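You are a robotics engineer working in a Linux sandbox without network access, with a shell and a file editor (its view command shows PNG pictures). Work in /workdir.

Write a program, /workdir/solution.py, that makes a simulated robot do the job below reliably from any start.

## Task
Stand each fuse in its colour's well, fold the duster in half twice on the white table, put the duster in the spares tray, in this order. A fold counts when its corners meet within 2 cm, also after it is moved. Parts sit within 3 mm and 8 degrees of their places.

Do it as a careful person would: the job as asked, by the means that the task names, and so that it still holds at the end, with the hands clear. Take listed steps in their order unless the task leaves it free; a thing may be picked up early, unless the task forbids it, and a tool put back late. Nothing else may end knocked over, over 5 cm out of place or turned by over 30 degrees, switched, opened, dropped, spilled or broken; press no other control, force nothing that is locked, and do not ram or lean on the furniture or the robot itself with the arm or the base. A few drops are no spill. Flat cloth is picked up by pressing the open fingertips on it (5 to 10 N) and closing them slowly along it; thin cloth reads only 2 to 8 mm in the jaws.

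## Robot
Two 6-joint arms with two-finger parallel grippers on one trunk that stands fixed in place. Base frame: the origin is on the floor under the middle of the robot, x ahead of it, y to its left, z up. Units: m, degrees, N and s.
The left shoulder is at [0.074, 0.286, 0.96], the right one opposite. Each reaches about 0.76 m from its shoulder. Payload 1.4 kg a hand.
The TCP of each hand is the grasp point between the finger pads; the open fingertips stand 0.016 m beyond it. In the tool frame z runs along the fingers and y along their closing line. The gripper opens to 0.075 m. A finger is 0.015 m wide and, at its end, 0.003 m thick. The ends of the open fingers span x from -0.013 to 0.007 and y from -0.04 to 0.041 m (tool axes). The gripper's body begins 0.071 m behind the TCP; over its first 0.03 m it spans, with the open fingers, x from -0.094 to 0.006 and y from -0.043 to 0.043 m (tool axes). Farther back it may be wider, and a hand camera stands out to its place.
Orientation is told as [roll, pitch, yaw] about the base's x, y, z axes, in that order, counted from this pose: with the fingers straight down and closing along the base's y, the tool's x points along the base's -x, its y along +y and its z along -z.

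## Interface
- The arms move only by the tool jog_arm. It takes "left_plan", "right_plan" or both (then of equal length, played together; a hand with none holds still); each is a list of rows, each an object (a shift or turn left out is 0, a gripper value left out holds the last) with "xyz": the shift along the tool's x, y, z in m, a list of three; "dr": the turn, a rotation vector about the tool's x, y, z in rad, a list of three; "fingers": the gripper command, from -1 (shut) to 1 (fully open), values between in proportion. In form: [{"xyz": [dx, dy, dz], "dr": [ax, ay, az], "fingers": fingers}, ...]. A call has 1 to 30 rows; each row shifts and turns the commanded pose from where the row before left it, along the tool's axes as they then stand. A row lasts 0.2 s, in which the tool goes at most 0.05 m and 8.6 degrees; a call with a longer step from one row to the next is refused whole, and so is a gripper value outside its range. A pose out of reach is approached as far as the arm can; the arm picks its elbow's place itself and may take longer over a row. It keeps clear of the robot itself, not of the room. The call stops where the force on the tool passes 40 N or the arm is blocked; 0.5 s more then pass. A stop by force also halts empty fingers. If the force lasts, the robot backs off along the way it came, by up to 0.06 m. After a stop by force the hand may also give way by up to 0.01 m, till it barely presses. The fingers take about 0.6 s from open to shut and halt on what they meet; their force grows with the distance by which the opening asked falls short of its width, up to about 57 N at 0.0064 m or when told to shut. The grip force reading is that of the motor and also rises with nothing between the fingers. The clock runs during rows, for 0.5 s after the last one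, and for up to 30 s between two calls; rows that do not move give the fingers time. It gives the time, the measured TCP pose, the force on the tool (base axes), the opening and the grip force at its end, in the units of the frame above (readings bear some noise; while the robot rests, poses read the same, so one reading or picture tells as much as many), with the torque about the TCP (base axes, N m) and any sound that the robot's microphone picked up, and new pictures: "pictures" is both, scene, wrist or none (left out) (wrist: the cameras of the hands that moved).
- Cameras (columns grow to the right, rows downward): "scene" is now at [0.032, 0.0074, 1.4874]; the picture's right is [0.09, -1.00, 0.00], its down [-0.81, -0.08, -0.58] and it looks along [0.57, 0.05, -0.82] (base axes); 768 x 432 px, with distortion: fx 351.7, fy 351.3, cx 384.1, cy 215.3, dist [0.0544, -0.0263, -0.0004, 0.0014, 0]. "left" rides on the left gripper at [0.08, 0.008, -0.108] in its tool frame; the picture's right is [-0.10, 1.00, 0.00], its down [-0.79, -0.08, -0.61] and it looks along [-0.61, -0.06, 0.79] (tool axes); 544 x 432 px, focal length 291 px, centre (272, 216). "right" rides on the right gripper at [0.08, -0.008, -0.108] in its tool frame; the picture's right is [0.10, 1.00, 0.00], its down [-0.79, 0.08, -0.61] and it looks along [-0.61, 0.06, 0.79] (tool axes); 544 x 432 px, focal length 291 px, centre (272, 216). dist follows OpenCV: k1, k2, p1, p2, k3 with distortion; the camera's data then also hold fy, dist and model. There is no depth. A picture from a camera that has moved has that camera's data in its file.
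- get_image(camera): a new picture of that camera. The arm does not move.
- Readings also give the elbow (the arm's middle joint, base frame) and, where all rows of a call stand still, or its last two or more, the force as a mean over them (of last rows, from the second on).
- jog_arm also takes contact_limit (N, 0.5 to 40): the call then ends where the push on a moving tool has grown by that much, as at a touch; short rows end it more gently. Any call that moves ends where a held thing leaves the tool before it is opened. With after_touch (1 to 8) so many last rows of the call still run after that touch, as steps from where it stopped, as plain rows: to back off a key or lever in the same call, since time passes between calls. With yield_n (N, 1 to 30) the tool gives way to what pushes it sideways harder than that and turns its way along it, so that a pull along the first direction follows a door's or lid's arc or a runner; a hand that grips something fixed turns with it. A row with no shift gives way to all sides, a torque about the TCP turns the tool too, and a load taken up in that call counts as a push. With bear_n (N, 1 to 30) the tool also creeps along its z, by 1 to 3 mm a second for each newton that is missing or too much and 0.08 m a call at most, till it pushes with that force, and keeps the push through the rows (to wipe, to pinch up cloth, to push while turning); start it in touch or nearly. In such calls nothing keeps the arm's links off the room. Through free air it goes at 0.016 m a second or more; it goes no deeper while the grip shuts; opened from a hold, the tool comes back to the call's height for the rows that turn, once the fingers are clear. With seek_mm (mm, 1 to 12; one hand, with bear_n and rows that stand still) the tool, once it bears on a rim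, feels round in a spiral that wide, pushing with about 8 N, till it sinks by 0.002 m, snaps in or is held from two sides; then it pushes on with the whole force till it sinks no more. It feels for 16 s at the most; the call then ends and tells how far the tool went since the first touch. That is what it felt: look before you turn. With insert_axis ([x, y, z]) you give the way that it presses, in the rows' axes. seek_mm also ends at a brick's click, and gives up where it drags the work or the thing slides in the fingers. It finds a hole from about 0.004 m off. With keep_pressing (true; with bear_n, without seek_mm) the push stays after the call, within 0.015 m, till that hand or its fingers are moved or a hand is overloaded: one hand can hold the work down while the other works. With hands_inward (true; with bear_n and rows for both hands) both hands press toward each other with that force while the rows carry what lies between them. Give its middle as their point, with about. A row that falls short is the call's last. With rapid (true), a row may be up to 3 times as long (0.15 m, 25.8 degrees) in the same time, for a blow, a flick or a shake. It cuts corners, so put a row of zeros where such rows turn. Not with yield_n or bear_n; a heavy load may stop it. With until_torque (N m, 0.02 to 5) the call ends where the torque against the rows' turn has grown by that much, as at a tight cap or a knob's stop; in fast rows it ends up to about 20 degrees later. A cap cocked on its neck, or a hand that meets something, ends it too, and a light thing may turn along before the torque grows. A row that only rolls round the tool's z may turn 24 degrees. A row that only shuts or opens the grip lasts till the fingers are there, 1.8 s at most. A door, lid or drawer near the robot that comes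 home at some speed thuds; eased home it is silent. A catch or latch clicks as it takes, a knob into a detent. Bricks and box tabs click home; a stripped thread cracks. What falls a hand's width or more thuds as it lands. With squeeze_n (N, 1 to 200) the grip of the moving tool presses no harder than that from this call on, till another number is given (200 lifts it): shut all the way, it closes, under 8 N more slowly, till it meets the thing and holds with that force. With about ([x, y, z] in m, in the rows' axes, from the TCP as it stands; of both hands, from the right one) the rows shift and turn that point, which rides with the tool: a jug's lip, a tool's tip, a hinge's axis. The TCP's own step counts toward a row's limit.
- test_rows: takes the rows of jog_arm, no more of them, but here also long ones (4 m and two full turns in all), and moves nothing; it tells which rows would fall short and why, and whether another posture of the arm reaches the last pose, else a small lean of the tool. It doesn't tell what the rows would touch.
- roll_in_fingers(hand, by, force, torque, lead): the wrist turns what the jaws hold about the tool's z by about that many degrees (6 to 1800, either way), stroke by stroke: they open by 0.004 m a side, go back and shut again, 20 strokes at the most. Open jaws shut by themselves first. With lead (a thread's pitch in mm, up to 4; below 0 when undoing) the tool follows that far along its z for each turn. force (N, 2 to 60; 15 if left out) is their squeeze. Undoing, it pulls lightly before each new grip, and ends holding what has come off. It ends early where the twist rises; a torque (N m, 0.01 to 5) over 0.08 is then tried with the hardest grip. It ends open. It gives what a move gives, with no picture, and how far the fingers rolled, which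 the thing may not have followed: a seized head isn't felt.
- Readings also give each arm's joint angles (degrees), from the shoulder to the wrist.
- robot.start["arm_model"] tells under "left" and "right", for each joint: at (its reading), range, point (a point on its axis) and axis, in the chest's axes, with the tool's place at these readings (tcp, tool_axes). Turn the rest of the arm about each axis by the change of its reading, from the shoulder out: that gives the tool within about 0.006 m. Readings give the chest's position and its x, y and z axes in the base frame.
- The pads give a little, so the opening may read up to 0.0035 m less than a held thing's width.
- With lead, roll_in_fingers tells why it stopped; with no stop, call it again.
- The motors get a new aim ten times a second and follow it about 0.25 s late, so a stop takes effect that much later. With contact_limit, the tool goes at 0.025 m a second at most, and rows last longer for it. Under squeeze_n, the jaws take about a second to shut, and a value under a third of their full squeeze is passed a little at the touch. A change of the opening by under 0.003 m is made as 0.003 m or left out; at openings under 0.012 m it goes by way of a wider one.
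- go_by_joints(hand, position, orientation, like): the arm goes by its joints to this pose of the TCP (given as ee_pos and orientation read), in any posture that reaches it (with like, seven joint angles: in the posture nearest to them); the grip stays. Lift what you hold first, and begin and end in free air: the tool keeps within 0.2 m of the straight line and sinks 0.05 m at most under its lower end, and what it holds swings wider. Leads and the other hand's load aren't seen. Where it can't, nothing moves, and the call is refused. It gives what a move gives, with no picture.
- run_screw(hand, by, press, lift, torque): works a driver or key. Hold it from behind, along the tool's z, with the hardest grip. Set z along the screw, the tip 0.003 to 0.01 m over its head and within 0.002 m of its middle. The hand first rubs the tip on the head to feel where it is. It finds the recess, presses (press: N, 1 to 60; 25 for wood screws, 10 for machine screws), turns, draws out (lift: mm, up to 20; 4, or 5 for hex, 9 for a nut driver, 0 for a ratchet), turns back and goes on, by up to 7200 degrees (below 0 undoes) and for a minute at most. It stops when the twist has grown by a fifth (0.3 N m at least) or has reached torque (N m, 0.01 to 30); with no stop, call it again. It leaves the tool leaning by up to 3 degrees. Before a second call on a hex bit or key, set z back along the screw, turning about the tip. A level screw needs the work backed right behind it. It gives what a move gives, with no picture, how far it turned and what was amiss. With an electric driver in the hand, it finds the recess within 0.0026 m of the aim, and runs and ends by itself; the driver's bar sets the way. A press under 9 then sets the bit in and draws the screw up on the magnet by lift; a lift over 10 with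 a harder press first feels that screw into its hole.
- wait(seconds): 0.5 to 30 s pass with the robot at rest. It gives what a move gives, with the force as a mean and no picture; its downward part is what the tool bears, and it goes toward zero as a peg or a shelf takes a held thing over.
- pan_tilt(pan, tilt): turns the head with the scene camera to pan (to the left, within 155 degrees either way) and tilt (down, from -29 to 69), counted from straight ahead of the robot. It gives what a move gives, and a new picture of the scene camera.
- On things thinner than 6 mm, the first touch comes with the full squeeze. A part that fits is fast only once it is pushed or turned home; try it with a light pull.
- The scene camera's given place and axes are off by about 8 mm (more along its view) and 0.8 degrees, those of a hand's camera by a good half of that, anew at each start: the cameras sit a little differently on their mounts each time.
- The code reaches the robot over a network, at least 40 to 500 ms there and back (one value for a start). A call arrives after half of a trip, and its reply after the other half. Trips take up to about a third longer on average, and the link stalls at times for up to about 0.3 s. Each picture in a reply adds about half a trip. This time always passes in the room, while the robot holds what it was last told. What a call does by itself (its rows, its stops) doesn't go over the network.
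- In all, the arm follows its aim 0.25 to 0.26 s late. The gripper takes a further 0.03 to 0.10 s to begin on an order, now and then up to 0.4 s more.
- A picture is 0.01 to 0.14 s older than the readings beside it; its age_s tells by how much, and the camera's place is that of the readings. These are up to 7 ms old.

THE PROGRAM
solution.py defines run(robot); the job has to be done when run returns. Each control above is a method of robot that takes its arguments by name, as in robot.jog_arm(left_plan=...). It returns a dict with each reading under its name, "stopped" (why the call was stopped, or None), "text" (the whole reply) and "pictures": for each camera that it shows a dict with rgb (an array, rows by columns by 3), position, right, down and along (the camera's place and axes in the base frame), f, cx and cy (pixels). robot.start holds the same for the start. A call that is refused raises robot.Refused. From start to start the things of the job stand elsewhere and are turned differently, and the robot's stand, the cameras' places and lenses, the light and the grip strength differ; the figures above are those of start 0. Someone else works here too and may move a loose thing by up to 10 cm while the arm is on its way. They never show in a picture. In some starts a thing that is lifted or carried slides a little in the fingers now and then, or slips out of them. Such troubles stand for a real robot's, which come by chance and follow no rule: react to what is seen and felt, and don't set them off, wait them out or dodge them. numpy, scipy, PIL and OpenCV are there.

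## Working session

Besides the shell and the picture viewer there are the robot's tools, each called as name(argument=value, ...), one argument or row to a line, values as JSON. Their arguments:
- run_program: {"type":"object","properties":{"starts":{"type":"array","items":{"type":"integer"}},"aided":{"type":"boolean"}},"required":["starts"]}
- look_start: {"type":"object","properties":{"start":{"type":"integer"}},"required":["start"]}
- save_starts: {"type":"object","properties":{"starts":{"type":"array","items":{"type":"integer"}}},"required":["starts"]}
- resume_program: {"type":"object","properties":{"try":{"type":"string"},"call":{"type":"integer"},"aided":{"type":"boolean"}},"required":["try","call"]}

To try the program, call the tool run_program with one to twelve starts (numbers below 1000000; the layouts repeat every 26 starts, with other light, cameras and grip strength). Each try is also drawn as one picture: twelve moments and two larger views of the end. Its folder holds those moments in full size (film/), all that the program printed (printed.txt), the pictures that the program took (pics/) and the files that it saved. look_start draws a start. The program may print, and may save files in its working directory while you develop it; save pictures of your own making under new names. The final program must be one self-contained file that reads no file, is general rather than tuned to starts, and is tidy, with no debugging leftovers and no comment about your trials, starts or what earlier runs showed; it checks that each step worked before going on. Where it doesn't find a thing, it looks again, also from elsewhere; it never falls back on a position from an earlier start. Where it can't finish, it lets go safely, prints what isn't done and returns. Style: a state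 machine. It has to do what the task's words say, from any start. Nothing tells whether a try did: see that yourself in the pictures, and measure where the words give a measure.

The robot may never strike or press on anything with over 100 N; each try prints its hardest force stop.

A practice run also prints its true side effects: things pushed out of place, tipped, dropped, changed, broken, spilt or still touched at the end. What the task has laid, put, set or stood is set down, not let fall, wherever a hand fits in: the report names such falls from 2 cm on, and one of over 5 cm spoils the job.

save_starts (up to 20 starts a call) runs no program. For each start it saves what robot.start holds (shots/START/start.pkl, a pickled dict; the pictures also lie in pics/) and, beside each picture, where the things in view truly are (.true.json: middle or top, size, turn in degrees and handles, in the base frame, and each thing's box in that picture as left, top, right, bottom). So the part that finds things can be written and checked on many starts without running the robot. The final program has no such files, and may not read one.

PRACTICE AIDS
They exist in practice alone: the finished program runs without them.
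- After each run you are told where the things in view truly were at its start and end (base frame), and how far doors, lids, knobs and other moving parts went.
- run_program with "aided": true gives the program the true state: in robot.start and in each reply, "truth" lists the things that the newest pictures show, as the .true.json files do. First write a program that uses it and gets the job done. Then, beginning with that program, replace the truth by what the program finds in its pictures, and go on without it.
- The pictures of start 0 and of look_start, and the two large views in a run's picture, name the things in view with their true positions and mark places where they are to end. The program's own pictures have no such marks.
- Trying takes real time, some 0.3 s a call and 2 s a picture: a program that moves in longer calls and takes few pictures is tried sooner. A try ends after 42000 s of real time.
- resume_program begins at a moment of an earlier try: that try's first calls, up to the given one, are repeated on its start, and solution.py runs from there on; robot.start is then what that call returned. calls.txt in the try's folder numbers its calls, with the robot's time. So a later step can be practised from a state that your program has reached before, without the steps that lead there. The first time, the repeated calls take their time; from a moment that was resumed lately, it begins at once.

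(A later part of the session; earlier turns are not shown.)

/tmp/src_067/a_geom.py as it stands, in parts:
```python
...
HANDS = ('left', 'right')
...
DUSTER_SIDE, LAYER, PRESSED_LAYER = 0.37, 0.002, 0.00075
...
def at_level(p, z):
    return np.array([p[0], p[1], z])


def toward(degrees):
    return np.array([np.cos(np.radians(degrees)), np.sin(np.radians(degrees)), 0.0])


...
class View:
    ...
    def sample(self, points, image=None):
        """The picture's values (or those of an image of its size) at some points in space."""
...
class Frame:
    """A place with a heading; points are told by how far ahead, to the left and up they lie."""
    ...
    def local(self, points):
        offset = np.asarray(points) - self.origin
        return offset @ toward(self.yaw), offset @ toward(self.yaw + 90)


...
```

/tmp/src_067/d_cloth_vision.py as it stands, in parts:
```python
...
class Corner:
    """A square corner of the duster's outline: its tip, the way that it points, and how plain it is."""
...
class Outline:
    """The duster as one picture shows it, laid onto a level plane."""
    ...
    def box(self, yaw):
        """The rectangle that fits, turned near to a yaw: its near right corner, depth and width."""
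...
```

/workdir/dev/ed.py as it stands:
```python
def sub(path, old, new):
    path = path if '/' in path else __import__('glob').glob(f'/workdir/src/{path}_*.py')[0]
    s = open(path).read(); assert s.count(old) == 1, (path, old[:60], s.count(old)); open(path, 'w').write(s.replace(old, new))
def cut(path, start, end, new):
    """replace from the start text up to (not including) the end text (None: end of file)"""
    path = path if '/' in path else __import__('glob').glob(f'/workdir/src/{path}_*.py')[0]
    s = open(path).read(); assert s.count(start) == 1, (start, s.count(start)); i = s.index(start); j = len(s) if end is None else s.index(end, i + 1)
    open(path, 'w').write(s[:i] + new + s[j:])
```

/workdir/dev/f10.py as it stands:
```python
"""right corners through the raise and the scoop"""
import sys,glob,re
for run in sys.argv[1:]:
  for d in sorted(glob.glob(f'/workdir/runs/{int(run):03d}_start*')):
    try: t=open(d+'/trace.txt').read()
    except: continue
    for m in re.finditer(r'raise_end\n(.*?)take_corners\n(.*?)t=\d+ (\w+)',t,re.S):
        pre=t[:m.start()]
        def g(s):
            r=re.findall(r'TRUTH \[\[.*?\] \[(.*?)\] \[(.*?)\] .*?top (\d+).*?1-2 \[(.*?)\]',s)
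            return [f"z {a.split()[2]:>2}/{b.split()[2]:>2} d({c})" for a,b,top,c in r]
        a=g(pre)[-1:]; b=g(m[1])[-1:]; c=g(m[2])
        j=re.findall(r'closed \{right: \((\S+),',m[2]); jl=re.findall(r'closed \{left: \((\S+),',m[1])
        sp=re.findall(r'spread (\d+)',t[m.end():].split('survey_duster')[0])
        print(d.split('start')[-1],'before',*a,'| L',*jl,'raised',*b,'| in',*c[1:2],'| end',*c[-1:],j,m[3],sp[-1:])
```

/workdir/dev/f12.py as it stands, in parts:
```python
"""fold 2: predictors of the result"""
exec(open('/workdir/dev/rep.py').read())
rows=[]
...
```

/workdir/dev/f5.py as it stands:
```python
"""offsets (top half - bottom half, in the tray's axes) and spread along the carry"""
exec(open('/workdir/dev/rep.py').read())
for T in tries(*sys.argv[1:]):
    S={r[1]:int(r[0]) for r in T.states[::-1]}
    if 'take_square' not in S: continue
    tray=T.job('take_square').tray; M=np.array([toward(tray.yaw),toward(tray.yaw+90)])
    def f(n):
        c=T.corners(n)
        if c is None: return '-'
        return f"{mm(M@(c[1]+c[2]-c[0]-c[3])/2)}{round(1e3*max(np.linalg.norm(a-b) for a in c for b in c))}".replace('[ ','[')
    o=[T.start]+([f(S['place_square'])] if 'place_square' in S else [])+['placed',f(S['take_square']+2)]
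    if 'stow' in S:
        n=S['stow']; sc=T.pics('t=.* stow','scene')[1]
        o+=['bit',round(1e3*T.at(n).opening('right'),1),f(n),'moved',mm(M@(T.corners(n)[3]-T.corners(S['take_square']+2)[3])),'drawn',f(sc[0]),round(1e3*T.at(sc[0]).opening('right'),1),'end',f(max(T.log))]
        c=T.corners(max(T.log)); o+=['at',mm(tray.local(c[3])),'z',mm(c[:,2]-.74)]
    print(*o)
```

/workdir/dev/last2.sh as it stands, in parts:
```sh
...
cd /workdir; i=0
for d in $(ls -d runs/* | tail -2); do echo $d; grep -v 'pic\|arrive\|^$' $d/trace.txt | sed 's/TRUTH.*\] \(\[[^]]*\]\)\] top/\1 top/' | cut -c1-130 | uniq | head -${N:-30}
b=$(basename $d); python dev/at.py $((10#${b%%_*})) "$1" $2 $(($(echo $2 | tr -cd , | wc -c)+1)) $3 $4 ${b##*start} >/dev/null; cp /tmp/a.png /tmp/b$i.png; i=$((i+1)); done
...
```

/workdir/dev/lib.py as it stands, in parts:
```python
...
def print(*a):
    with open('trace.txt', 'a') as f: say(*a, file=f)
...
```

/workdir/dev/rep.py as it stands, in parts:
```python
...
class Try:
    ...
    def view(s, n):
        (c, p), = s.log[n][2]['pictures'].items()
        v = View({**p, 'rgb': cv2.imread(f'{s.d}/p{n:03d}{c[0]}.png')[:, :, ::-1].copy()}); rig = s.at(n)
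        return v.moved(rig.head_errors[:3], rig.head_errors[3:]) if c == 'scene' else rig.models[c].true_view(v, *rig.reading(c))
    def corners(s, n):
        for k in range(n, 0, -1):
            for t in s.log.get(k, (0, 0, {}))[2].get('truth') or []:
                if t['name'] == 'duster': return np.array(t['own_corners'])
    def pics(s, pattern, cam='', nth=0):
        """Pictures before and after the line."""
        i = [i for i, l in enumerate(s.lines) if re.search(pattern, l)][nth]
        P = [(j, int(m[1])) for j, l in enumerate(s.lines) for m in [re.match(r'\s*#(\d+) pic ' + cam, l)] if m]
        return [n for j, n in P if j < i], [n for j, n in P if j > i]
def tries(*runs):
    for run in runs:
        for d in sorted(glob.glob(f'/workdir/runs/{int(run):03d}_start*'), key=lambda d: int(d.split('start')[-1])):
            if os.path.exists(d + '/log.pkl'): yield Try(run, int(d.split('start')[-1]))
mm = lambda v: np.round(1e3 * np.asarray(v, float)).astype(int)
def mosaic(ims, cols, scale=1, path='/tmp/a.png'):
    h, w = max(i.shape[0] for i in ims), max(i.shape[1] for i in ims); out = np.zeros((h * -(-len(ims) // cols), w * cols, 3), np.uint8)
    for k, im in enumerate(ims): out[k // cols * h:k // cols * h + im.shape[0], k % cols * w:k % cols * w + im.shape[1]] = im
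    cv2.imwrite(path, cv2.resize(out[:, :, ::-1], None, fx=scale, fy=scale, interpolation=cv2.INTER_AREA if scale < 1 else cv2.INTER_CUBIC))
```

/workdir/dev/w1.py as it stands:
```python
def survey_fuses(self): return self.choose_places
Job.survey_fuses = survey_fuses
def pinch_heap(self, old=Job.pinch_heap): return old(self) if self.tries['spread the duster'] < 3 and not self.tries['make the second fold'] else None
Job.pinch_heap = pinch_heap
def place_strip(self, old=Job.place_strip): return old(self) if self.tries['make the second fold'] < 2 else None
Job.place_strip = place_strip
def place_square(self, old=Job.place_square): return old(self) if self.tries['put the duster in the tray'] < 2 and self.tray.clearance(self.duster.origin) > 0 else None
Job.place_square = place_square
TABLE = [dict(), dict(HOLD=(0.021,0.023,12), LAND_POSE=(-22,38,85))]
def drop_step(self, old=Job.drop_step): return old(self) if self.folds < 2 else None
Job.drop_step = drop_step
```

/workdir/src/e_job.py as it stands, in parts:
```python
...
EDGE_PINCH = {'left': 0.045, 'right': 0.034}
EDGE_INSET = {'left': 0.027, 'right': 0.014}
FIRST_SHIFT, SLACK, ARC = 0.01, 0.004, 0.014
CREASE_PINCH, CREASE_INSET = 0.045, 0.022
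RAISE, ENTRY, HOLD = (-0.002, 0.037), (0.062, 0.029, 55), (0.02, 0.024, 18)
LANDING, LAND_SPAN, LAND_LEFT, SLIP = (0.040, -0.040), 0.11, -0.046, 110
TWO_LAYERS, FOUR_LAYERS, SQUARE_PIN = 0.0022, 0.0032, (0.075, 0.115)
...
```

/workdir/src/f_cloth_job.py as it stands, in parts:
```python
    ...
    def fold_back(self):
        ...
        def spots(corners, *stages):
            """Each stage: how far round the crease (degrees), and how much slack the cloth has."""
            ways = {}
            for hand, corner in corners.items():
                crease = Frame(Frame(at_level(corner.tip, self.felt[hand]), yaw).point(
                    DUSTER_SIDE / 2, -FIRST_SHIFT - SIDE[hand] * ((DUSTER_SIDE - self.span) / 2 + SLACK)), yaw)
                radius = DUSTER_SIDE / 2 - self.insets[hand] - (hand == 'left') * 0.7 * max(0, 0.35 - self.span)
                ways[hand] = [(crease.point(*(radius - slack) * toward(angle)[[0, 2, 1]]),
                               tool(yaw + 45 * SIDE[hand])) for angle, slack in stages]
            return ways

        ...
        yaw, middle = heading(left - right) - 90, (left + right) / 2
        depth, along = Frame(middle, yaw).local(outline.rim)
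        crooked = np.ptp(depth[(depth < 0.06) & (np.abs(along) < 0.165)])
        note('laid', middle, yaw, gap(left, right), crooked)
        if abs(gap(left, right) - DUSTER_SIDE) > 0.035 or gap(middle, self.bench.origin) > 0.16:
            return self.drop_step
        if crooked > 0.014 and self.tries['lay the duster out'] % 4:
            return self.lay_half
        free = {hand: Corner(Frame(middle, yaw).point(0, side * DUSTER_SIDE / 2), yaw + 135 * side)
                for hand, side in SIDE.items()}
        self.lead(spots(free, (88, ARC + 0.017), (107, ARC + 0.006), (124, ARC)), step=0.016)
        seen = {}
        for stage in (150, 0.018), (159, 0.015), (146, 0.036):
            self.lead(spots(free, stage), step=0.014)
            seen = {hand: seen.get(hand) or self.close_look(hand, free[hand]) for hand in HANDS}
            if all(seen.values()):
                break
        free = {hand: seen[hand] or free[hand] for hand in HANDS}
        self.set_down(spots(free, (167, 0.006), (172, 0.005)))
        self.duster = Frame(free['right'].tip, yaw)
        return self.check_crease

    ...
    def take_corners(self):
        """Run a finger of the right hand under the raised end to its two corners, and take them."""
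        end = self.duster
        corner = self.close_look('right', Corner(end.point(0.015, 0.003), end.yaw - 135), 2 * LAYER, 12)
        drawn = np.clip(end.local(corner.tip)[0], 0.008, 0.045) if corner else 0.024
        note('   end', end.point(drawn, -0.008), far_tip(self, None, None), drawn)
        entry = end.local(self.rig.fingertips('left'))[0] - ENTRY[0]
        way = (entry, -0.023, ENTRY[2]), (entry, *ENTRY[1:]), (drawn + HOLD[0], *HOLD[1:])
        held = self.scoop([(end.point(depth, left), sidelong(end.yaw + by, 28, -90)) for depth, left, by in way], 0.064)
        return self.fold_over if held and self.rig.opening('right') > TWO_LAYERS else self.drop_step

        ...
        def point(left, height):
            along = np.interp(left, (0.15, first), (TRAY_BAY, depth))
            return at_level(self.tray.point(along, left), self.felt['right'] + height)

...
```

View /tmp/a.png

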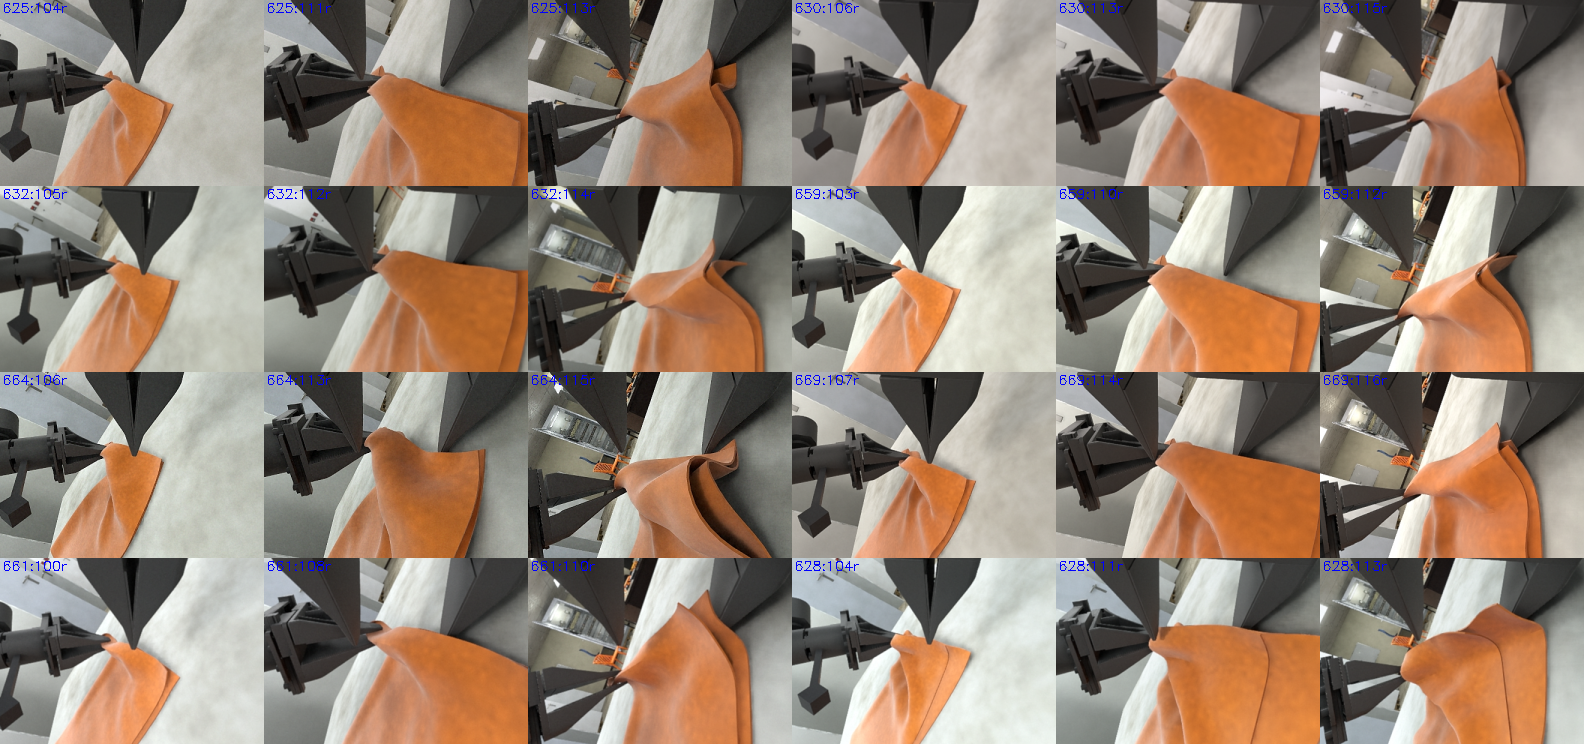

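```bash
cd /workdir && cat > dev/sq.py <<'E'
"""top-down views of the folded squares of a run"""
exec(open('/workdir/dev/rep.py').read())
ims=[]
for T in tries(*sys.argv[1:]):
    if 'landed' not in T.trace: continue
    n=T.pics('landed','scene')[1][0]; v=T.view(n); c=T.corners(n)
    O=Outline(v,at_level(c[3],0.74),0.4); F,d,w=O.box(15)
    g=np.arange(-0.025,0.225,0.001); P=F.origin+g[::-1,None,None]*toward(F.yaw)+g[None,::-1,None]*toward(F.yaw+90)
    im=np.ascontiguousarray(v.sample(P)).astype(np.uint8)
    cv2.putText(im,f'{T.start} {mm(np.array(F.local((c[1]+c[2])/2))-F.local((c[0]+c[3])/2))}',(2,12),0,0.45,(0,0,255),1); ims.append(im)
mosaic(ims,6)
E
python dev/sq.py 68; grep -h "   slid" runs/068_start6{25,30,59,61,69}/trace.txt | cut -c1-30 | paste -sd' ' | cut -c1-700
```

```text
   slid [10 -9 1] seen-true [-    slid [6 -0 5] seen-true [4     slid [4 -5 0]     slid [8 -2 5]     slid [8 -10 -0] seen-true [    slid [3 -2 2] seen-true [10    slid [2 -4 -1]     slid [8 -2 2]     slid [2 -3 -1]     slid [7 -1 3]     slid [8 -7 0] seen-true [-1    slid [3 0 3] seen-true [-6     slid [9 -9 0] seen-true [-1    slid [5 -1 4] seen-true [7     slid [6 -7 0]     slid [10 -3 4]     slid [5 -6 -0] seen-true [4    slid [5 -0 6] seen-true [46    slid [4 -7 1]     slid [13 -2 5]     slid [5 -7 -1] seen-true [8    slid [2 0 4] seen-true [55     slid [4 -4 -1]     slid [6 -2 2] 
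```

View /tmp/a.png

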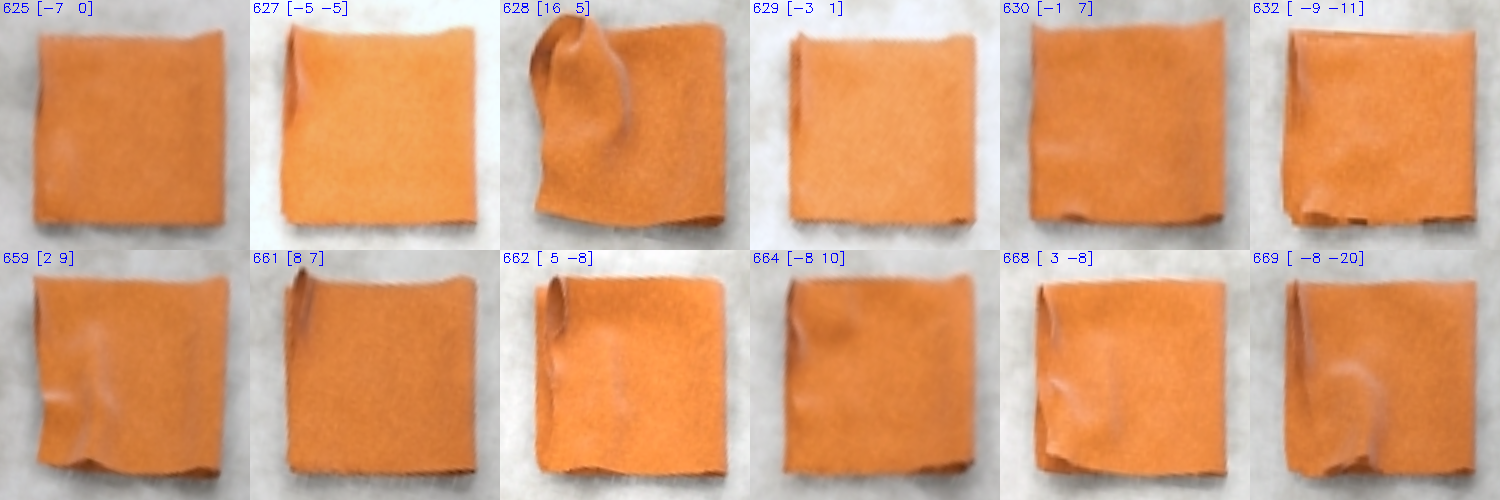

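```bash
cd /workdir && for s in 068_start628 068_start664 068_start668 066_start554 068_start629 068_start661; do echo $s; sed -n '/raise_end/,/take_corners/p' runs/$s/trace.txt | sed '/take_corners/q' | grep -v "pic\|arrive\|t=" | cut -c1-140; done; python dev/at.py 68 'raise_end' 1 4 0.6 100,60,440,330 628 664 668 629; cp /tmp/a.png /tmp/b.png; python dev/at.py 68 'take_square' 2,3,4,5 4 0.6 100,60,440,330 659 664; python -c "
import cv2,numpy as np;cv2.imwrite('/tmp/a.png',cv2.resize(np.vstack([cv2.imread('/tmp/b.png'),cv2.imread('/tmp/a.png')]),None,fx=1.4,fy=1.4))"
```

```text
068_start628
  corner left ([564.1 125.3 746.4], [5 -1 0], 0, 0.9489)
  corner right ([388.2 77.8 742.7], [3 -2 0], 0, 0.8221)
   pressed {left: ([-5.5 2.7 -4.2], 7.6)}
   pressed {left: ([-5.4 2.7 -4.3], 8.8)}
TRUTH [[307 414 18] [436 77 10] [414 63 1] [311 417 11]] top 30 | 0-3 [-5 -2 7] 1-2 [25 8 9] 2-3 [8 -369 -10] spread 369
TRUTH [[307 414 18] [436 77 11] [414 63 1] [311 417 11]] top 30 | 0-3 [-5 -2 7] 1-2 [25 8 10] 2-3 [8 -369 -10] spread 369
   closed {left: (3.8, 12, [1 -12 1])}
TRUTH [[307 414 18] [446 91 19] [420 66 5] [311 417 11]] top 61 | 0-3 [-5 -2 7] 1-2 [32 17 14] 2-3 [14 -367 -6] spread 368
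068_start664
  corner left ([554.9 125.7 742.9], [-4 -1 0], -3, 0.9665)
  corner right ([382.6 79.6 742.4], [-2 -0 0], 0, 0.8442)
   pressed {left: ([-8.3 3.5 -6.6], 5.4)}
   pressed {left: ([-8.4 3.2 -7.1], 7.6)}
TRUTH [[315 422 5] [428 73 11] [427 73 1] [330 436 1]] top 25 | 0-3 [-18 -10 4] 1-2 [1 0 10] 2-3 [0 -376 0] spread 376
   closed {left: (3.8, 10, [-3 -14 0])}
TRUTH [[317 418 5] [453 83 5] [451 84 1] [333 432 1]] top 56 | 0-3 [-19 -9 4] 1-2 [2 -1 4] 2-3 [24 -367 0] spread 369
068_start668
  corner left ([563.3 124.5 745.3], [4 -2 0], -3, 0.9625)
  corner right ([383.6 82.6 749.2], [-1 3 0], 0, 0.748)
   pressed {left: ([-6.2 1.8 -1.2], 8.2)}
TRUTH [[315 431 6] [424 76 8] [406 67 1] [316 425 1]] top 24 | 0-3 [1 6 5] 1-2 [20 4 7] 2-3 [-6 -369 0] spread 375
   closed {left: (3.6, 12, [-1 -10 0])}
TRUTH [[315 431 6] [437 84 8] [424 73 1] [316 425 1]] top 51 | 0-3 [1 6 5] 1-2 [15 7 7] 2-3 [13 -368 0] spread 374
066_start554
  corner left ([563.5 162.3 746.4], [5 -4 0], -3, 0.9778)
  corner right ([389.3 120.5 743.8], [4 0 0], 0, 0.8544)
   pressed {left: ([-7.9 1.4 -3.2], 9.5)}
   pressed {left: ([-7.9 1.3 -3.3], 9.4)}
TRUTH [[302 451 1] [430 109 13] [432 109 1] [319 463 1]] top 24 | 0-3 [-20 -7 0] 1-2 [-2 1 12] 2-3 [18 -371 0] spread 372
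   closed {left: (3.8, 10, [-2 -12 0])}
TRUTH [[302 451 1] [447 119 8] [451 123 1] [319 463 1]] top 53 | 0-3 [-20 -7 0] 1-2 [-5 -3 7] 2-3 [40 -363 0] spread 367
068_start629
  corner left ([555.8 122 743.2], [-3 -5 0], -3, 0.9758)
  corner right ([382.4 78.9 733.7], [-3 -1 0], 0, 0.8933)
   pressed {left: ([-9.1 1.2 -7.2], 9.8)}
   pressed {left: ([-9.1 1.2 -7.6], 9.1)}
TRUTH [[326 428 5] [411 69 8] [408 63 1] [323 426 1]] top 21 | 0-3 [3 1 4] 1-2 [4 5 7] 2-3 [-12 -373 0] spread 374
   closed {left: (6.1, 12, [-2 -13 0])}
TRUTH [[326 428 5] [427 76 7] [424 70 1] [322 426 1]] top 45 | 0-3 [4 1 4] 1-2 [4 5 6] 2-3 [6 -370 0] spread 371
068_start661
  corner left ([553.5 122.7 745.2], [-5 -4 0], -3, 0.974)
  corner right ([382 79.3 743.2], [-3 -1 0], 0, 0.6457)
   pressed {left: ([-7.8 3.6 -2.8], 6.5)}
TRUTH [[298 438 21] [403 87 10] [393 81 1] [305 432 13]] top 21 | 0-3 [-5 8 8] 1-2 [11 3 9] 2-3 [-6 -362 -12] spread 370
TRUTH [[298 438 21] [403 87 9] [393 81 1] [305 432 13]] top 21 | 0-3 [-5 8 8] 1-2 [11 3 8] 2-3 [-6 -362 -12] spread 370
   closed {left: (10.4, 10, [-3 -13 -0])}
TRUTH [[298 438 22] [411 92 10] [402 85 1] [304 432 13]] top 50 | 0-3 [-4 7 9] 1-2 [11 4 9] 2-3 [5 -361 -12] spread 369
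(162, 816, 3)
(324, 816, 3)
```

View /tmp/a.png

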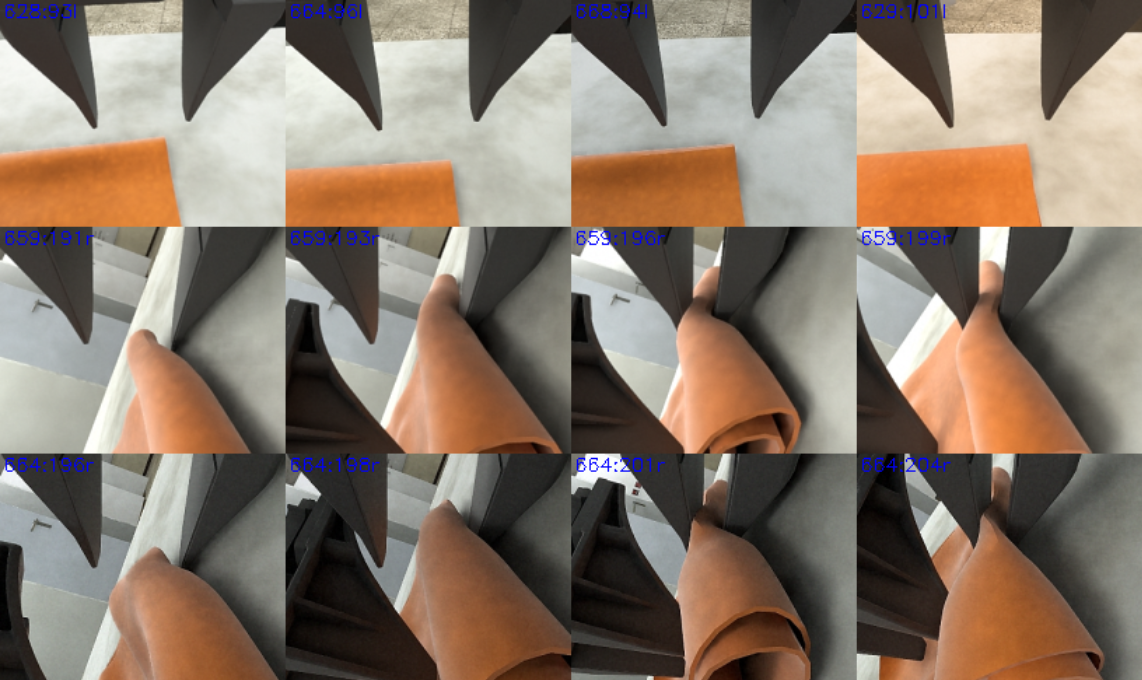

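```bash
cd /workdir && for s in 068_start664 067_start603; do echo $s; sed -n '/ pinch_edge/,/place_strip/p' runs/$s/trace.txt | sed '/place_strip/q' | grep -v "pic\|arrive\|t=\|pressed" | cut -c1-140|uniq; done; python dev/at.py 68 'crease left' -2 4 0.7 - 664 668 627 661; cp /tmp/a.png /tmp/b.png; python dev/at.py 68 'place_strip' 1 4 0.7 - 664 668 627 661; python -c "
import cv2,numpy as np;cv2.imwrite('/tmp/a.png',np.vstack([cv2.imread('/tmp/b.png'),cv2.imread('/tmp/a.png')]))"
```

```text
068_start664
  corner left ([288.7 393.8 728.8], [-12 4 0], 0, 0.9203)
  corner right ([330.4 14.2 735.5], [-8 -7 0], 3, 0.839)
TRUTH [[300 385 3] [340 16 3] [663 18 1] [672 387 4]] top 28 | 0-3 [-372 11 -1] 1-2 [-323 9 2] 2-3 [-22 -368 -3] spread 516
TRUTH [[300 385 3] [340 16 2] [663 18 1] [672 387 4]] top 28 | 0-3 [-372 11 -1] 1-2 [-323 9 1] 2-3 [-22 -368 -3] spread 516
TRUTH [[331 372 18] [351 36 13] [669 29 1] [661 397 4]] top 25 | 0-3 [-331 -13 14] 1-2 [-318 18 12] 2-3 [-5 -368 -3] spread 482
   closed {left: (1.7, 0, [-9 8 -0]), right: (1.7, 0, [-5 -6 -1])}
TRUTH [[343 365 44] [360 45 41] [670 29 1] [661 397 4]] top 44 | 0-3 [-319 -21 40] 1-2 [-309 27 40] 2-3 [-4 -368 -3] spread 471
TRUTH [[342 341 166] [342 27 161] [639 14 4] [608 378 4]] top 166 | 0-3 [-267 -28 162] 1-2 [-296 23 157] 2-3 [18 -365 0] spread 471
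TRUTH [[242 344 425] [237 10 421] [267 -38 68] [224 329 59]] top 425 | 0-3 [19 14 366] 1-2 [-28 49 353] 2-3 [30 -368 9] spread 523
TRUTH [[583 353 137] [573 18 124] [368 -30 2] [311 333 1]] top 137 | 0-3 [273 10 136] 1-2 [207 41 122] 2-3 [44 -365 1] spread 459
TRUTH [[582 364 132] [573 9 133] [364 -30 1] [315 334 1]] top 133 | 0-3 [268 21 131] 1-2 [210 32 132] 2-3 [36 -365 0] spread 469
TRUTH [[579 355 135] [573 11 115] [344 -36 1] [314 334 1]] top 135 | 0-3 [266 12 134] 1-2 [231 39 114] 2-3 [17 -371 0] spread 475
taut 356 (1.7, 1.7)
laid [0.3274 0.1545 0.7357] 4.185 0.37 0.003466
TRUTH [[436 325 134] [441 -19 152] [318 -41 1] [339 331 1]] top 152 | 0-3 [97 -9 133] 1-2 [124 18 151] 2-3 [-34 -371 0] spread 407
TRUTH [[398 323 90] [395 -24 96] [318 -41 1] [339 331 1]] top 96 | 0-3 [59 -10 89] 1-2 [78 14 95] 2-3 [-34 -371 0] spread 383
  corner left ([321 340.1 736.9], [7 1 0], 0, 0.538)
  corner right ([313.2 -39.9 738.4], [-28 -10 0], 0, 0.539)
TRUTH [[379 321 55] [343 -30 58] [314 -43 1] [338 331 1]] top 58 | 0-3 [41 -11 54] 1-2 [29 12 57] 2-3 [-37 -373 0] spread 375
TRUTH [[375 322 40] [339 -30 44] [314 -43 1] [338 331 1]] top 44 | 0-3 [37 -10 39] 1-2 [25 12 43] 2-3 [-37 -373 0] spread 375
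TRUTH [[375 322 40] [342 -31 37] [314 -43 1] [338 331 1]] top 40 | 0-3 [37 -10 39] 1-2 [28 11 36] 2-3 [-37 -373 0] spread 375
   aimed {left: [354.5 322.5 757.3], right: [335.9 -34.8 760.9]} 
   crease left 0.1841
   crease scene 0.1875
TRUTH [[319 323 5] [323 -44 11] [314 -43 1] [339 331 1]] top 19 | 0-3 [-20 -7 4] 1-2 [9 -1 10] 2-3 [-38 -373 0] spread 375
survey [0.3126 -0.0455 0.7357] -1.541 size 0.1957 0.3839 0.9985
067_start603
  corner left ([290.2 353.6 733.6], [-8 -5 0], 3, 0.9633)
  corner right ([374.6 0.7 735.1], [-12 -4 0], 6, 0.8798)
TRUTH [[304 352 3] [391 -8 2] [672 17 1] [672 364 4]] top 36 | 0-3 [-368 1 -1] 1-2 [-282 -15 1] 2-3 [-12 -347 -3] spread 498
TRUTH [[338 341 19] [404 8 13] [668 20 1] [668 373 4]] top 34 | 0-3 [-331 -20 15] 1-2 [-264 -3 12] 2-3 [-12 -353 -3] spread 461
   closed {left: (1.8, 0, [-10 4 -0]), right: (1.7, 0, [-5 -6 -0])}
TRUTH [[354 334 45] [411 18 39] [668 20 1] [668 373 4]] top 45 | 0-3 [-315 -28 41] 1-2 [-257 7 38] 2-3 [-12 -353 -3] spread 446
TRUTH [[351 345 174] [352 12 158] [630 22 1] [598 372 5]] top 174 | 0-3 [-248 -18 169] 1-2 [-278 0 157] 2-3 [20 -351 -4] spread 462
TRUTH [[239 351 436] [257 7 418] [281 44 50] [250 395 116]] top 438 | 0-3 [-13 -44 320] 1-2 [-25 -36 368] 2-3 [19 -352 -66] spread 495
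TRUTH [[581 357 136] [585 10 131] [347 33 1] [398 391 4]] top 136 | 0-3 [182 -40 132] 1-2 [237 -31 130] 2-3 [-63 -356 -3] spread 443
TRUTH [[583 357 140] [581 6 125] [347 33 1] [398 391 4]] top 140 | 0-3 [184 -40 136] 1-2 [233 -35 124] 2-3 [-63 -356 -3] spread 443
TRUTH [[582 353 140] [587 8 132] [347 33 1] [398 391 4]] top 140 | 0-3 [183 -44 136] 1-2 [239 -33 131] 2-3 [-63 -356 -3] spread 446
taut 333 (1.7, 1.7)
TRUTH [[583 353 140] [587 8 132] [347 33 1] [398 391 4]] top 140 | 0-3 [184 -44 136] 1-2 [239 -33 131] 2-3 [-63 -356 -3] spread 446
laid [0.3694 0.222 0.7401] -7.184 0.3598 0.005203
TRUTH [[515 359 136] [459 24 142] [339 33 1] [404 390 2]] top 142 | 0-3 [110 -35 134] 1-2 [120 -13 141] 2-3 [-77 -355 -1] spread 396
TRUTH [[476 369 91] [416 33 84] [339 33 1] [404 390 2]] top 91 | 0-3 [71 -23 89] 1-2 [77 -3 83] 2-3 [-77 -355 -1] spread 374
  corner left ([386.5 401 739.2], [-6 -5 0], 0, 0.5885)
  corner right ([325.2 41.4 737.8], [-21 3 0], 0, 0.7452)
TRUTH [[445 368 54] [368 39 42] [337 31 1] [403 388 3]] top 54 | 0-3 [41 -21 51] 1-2 [31 7 41] 2-3 [-78 -354 -2] spread 363
TRUTH [[444 369 45] [368 40 37] [337 31 1] [403 388 3]] top 45 | 0-3 [40 -20 42] 1-2 [31 8 36] 2-3 [-78 -354 -2] spread 363
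TRUTH [[443 367 42] [365 39 35] [337 31 1] [403 387 3]] top 42 | 0-3 [39 -21 39] 1-2 [28 7 34] 2-3 [-78 -353 -2] spread 362
   aimed {left: [416.2 364.7 760.5], right: [347.6 52.3 761.1]} 
   crease left 0.1769
   crease scene 0.1796
TRUTH [[243 352 435] [260 7 417] [278 0 46] [200 351 73]] top 435 | 0-3 [43 -1 362] 1-2 [-18 8 371] 2-3 [66 -354 -27] spread 526
TRUTH [[580 355 131] [587 8 128] [319 -7 1] [331 362 1]] top 131 | 0-3 [249 -16 130] 1-2 [268 6 127] 2-3 [-25 -368 0] spread 465
TRUTH [[583 356 137] [584 4 125] [320 -7 1] [331 362 1]] top 137 | 0-3 [252 -15 136] 1-2 [264 2 124] 2-3 [-24 -368 0] spread 468
TRUTH [[581 351 134] [588 8 125] [320 -7 1] [331 362 1]] top 134 | 0-3 [249 -20 133] 1-2 [268 6 124] 2-3 [-24 -368 0] spread 463
taut 333 (1.7, 1.7)
laid [0.3207 0.186 0.7401] -0.7102 0.363 0.002808
TRUTH [[457 337 132] [429 -1 137] [308 -6 1] [341 361 1]] top 137 | 0-3 [115 -28 131] 1-2 [121 1 136] 2-3 [-46 -366 0] spread 397
TRUTH [[417 342 87] [383 1 88] [308 -6 1] [341 361 1]] top 88 | 0-3 [75 -22 86] 1-2 [75 4 87] 2-3 [-46 -366 0] spread 375
  corner left ([321.1 368.7 739.2], [-2 -2 0], 0, 0.7077)
  corner right ([295.2 1.2 737.8], [-23 0 0], 0, 0.731)
TRUTH [[389 342 53] [333 2 48] [305 -7 1] [341 361 1]] top 53 | 0-3 [47 -21 52] 1-2 [28 8 47] 2-3 [-49 -367 0] spread 370
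TRUTH [[388 341 41] [332 2 36] [305 -8 1] [341 361 1]] top 41 | 0-3 [46 -22 40] 1-2 [27 9 35] 2-3 [-49 -368 0] spread 371
   aimed {left: [361.8 337.3 760.3], right: [315.2 13.3 762.8]} 
   crease left 0.1934
   crease scene 0.186
TRUTH [[325 357 7] [312 -8 11] [305 -7 1] [340 362 1]] top 20 | 0-3 [-15 -4 6] 1-2 [7 -1 10] 2-3 [-48 -368 0] spread 371
TRUTH [[325 357 7] [312 -8 11] [305 -7 1] [341 362 1]] top 20 | 0-3 [-16 -4 6] 1-2 [7 -1 10] 2-3 [-49 -368 0] spread 371
survey [0.3049 -0.0019 0.7401] -2.5 size 0.1901 0.3762 1.004
(302, 1524, 3)
(302, 1524, 3)
```

View /tmp/a.png

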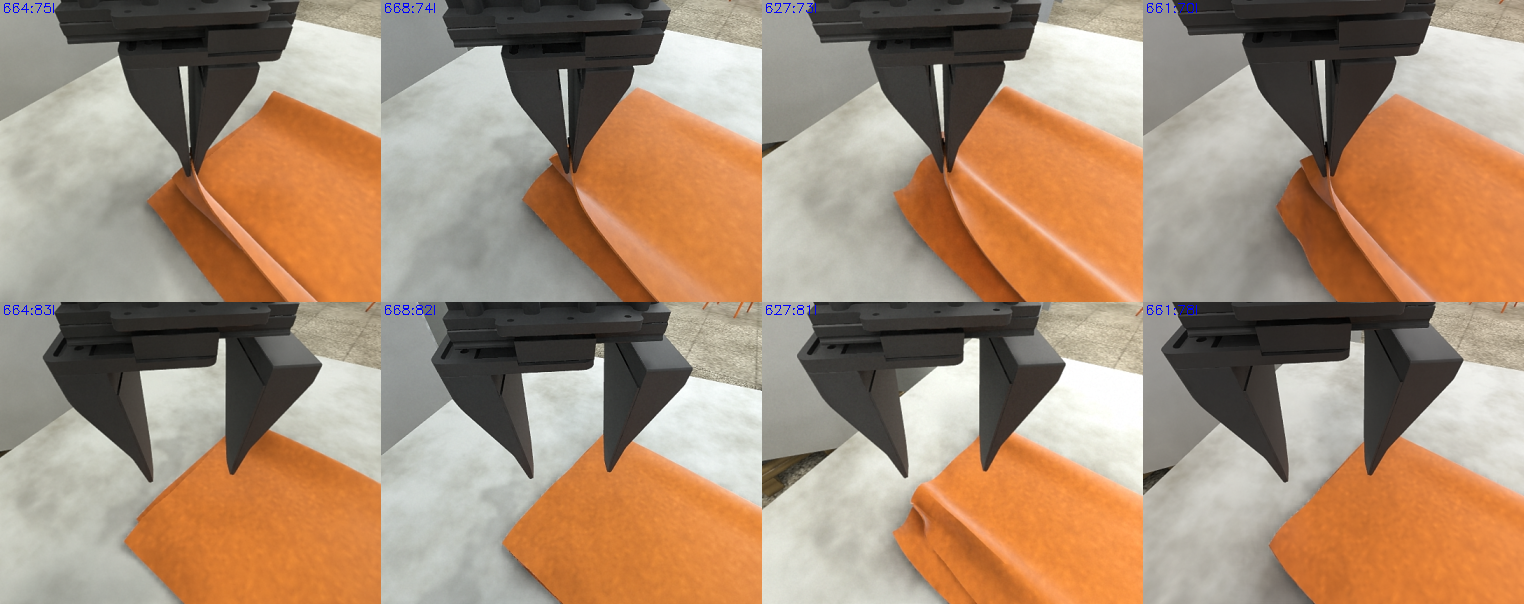

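```bash
cd /workdir && cat > dev/f13.py <<'E'
"""fold 1: movement of the free corners after 'laid' against the result"""
import sys,glob,re,numpy as np
rows=[]
for run in sys.argv[1:]:
  for d in sorted(glob.glob(f'/workdir/runs/{int(run):03d}_start*')):
    try: t=open(d+'/trace.txt').read().split('place_strip')[0]
    except: continue
    if '\nlaid' not in t: continue
    i=t.rindex('\nlaid'); pre,post=t[:i],t[i:]
    C=lambda s:[np.array(re.findall(r'-?\d+',m),float).reshape(4,3) for m in re.findall(r'TRUTH (\[\[.*?\]\])',s)]
    a=C(pre)[-1]; b=C(post)
    if len(b)<3: continue
    s={h:(re.findall(r'corner %s \(\[.*?\], \[(\S+) (\S+)'%h,post) or [('99','99')])[0] for h in('left','right')}
    o=re.findall(r'0-3 \[(\S+) (\S+) .*?1-2 \[(\S+) (\S+)',post)[-1]
    e=a[3]-a[2]; n=e/np.linalg.norm(e); lat=((a[0]+a[1])/2-(a[2]+a[3])/2)@n
    rows.append([int(o[0]),int(o[1]),int(o[2]),int(o[3]),int(d.split('start')[-1]),*(b[1][[3,2],0]-a[[3,2],0]),int(s['left'][0]),int(s['right'][0]),lat,int(re.findall(r'taut (\d+)',pre)[-1])])
print('   L d,l   R d,l  start  moved L R  seen L R  lateral span')
for r in sorted(rows): print(' '.join(f'{int(x):4d}' for x in r))
E
python dev/f13.py 65 66 67 68
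```

```text
   L d,l   R d,l  start  moved L R  seen L R  lateral span
 -63  215  -27  313  555    6   -8    0  -19    6  338
 -20   -7    9   -1  664   25  -26    7  -28   13  356
 -19   -5    7   -1  554   15  -18    0  -18   16  339
 -16   -4    7   -1  603   10  -12   -2  -23    9  333
 -16   -3   -5    3  523   14  -16    1  -28    5  330
 -16    0    9    1  573   17  -20   11  -25   21  334
 -14    4  -21   17  557   10    0   22  -16   32  336
 -13   -6   12    0  550   15  -19   -2  -21   26  342
 -10   -4    8    1  558    7   -8   10   -8    6  339
  -6    2    6    7  564   17  -21  -13  -29   19  336
  -5    8    7    5  477    8  -10   -8  -21   30  340
  -4   -3   12    6  628   15  -17    1  -20   26  338
  -3   -2    9   -2  586    7  -14  -10  -19   36  352
  -3    4    9    5  583   19  -22    2  -27   27  339
  -2    7   11    1  661   13  -21   -4  -23   25  340
  -1    4    6    9  630    8  -12  -17  -27   14  336
  -1    5    1    6  552    4  -18  -18  -23   30  355
  -1    5   10    0  616    8  -19  -12  -26   20  349
   0    0   10    1  617    1   -4   -4  -14    5  346
   0    1    9    2  669    6   -7   -9  -19    6  346
   0    5    7    3  575   10  -14    1  -18   12  346
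   0    6    4    8  659    5   -7  -11  -19   12  333
   0    6   13    1  668   11  -16  -18  -27   17  344
   1   -3   10    5  549    7  -12  -11  -20   22  342
   1    4    3    7  547    1   -4  -16  -15   16  338
   1    5    4    7  493    1   -1   -2   -6   10  333
   3    6    8    4  578    4  -19  -15  -27   27  348
   3    8    3    8  565    2   -5  -13  -18    0  346
   6    7    6    5  492    9   -9   -7  -20    3  337
   7   -2   15    3  662   11  -13    4  -18    9  345
   9    7    2    6  551   -1   -3  -20  -13    5  350
  11   -3    7    3  606    5   -7  -10  -13   -7  346
  11    0    5    3  629   12  -13  -11  -28   -4  338
  11    0    7    4  632    0   -3  -10   -5   -3  346
  11    7    7    4  607    1   -2   -2  -12    7  336
  12    2    6    6  610   16  -18    6  -17   10  345
  14    3    3    6  625    2  -10   -7  -17    4  345
  18    6    5    4  576   -4    1  -12   -2    7  343
  20   -5    7    6  560   13  -15   -3  -20    2  340
  25   -5    2   10  627    7  -10  -11  -15    6  339
  64  -13    3    4  491  -10   10  -20    6  -12  345
```

```bash
cd /workdir && cat > /tmp/e.py <<'E'
from ed import *
sub('f',"0.7 * max(0, 0.35 - self.span)","0.4 * max(0, 0.35 - self.span)")
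sub('f',"Corner(Frame(middle, yaw).point(0, side * DUSTER_SIDE / 2), yaw + 135 * side)","Corner(Frame(middle, yaw - 3.5).point(0, side * DUSTER_SIDE / 2), yaw - 3.5 + 135 * side)")
sub('f',"for stage in (150, 0.018), (159, 0.015), (146, 0.036):","for stage in (150, 0.018), (159, 0.015), (146, 0.036), (160, 0.005):")
sub('f',"""            if all(seen.values()):
                break
        free = {hand: seen[hand] or free[hand] for hand in HANDS}
""","""            free = {hand: seen[hand] or free[hand] for hand in HANDS}
            if all(seen.values()):
                break
""")
sub('f',"(entry, -0.023, ENTRY[2])","(entry, -0.02, ENTRY[2])")
sub('e',"{'left': 0.027, 'right': 0.014}","{'left': 0.028, 'right': 0.012}")
sub('e',"(0.062, 0.029, 55), (0.02, 0.024, 18)","(0.062, 0.05, 55), (0.02, 0.022, 19)")
sub('e',"(0.040, -0.040), 0.11","(0.042, -0.040), 0.108")
E
PYTHONPATH=dev python /tmp/e.py && sed -i 's/^TABLE = .*/TABLE = [dict(), dict(CREASE_PINCH=0.036, LAND_LEFT=-0.041, ENTRY=(0.062,0.046,55))]/' dev/w1.py && python dev/build.py extra=w1 && V=0 python dev/mock.py 3 c | tail -2; cat > dev/all.sh <<'E'
python dev/f13.py $1; python dev/f10.py $1 | cut -c1-150; python dev/f6.py $1; python dev/f5.py $1 | sed 's/ at .*//; s/moved \[[^]]*\] //'
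E
```

```text
1989 lines
The job is done.
time 7.192076206207275
```

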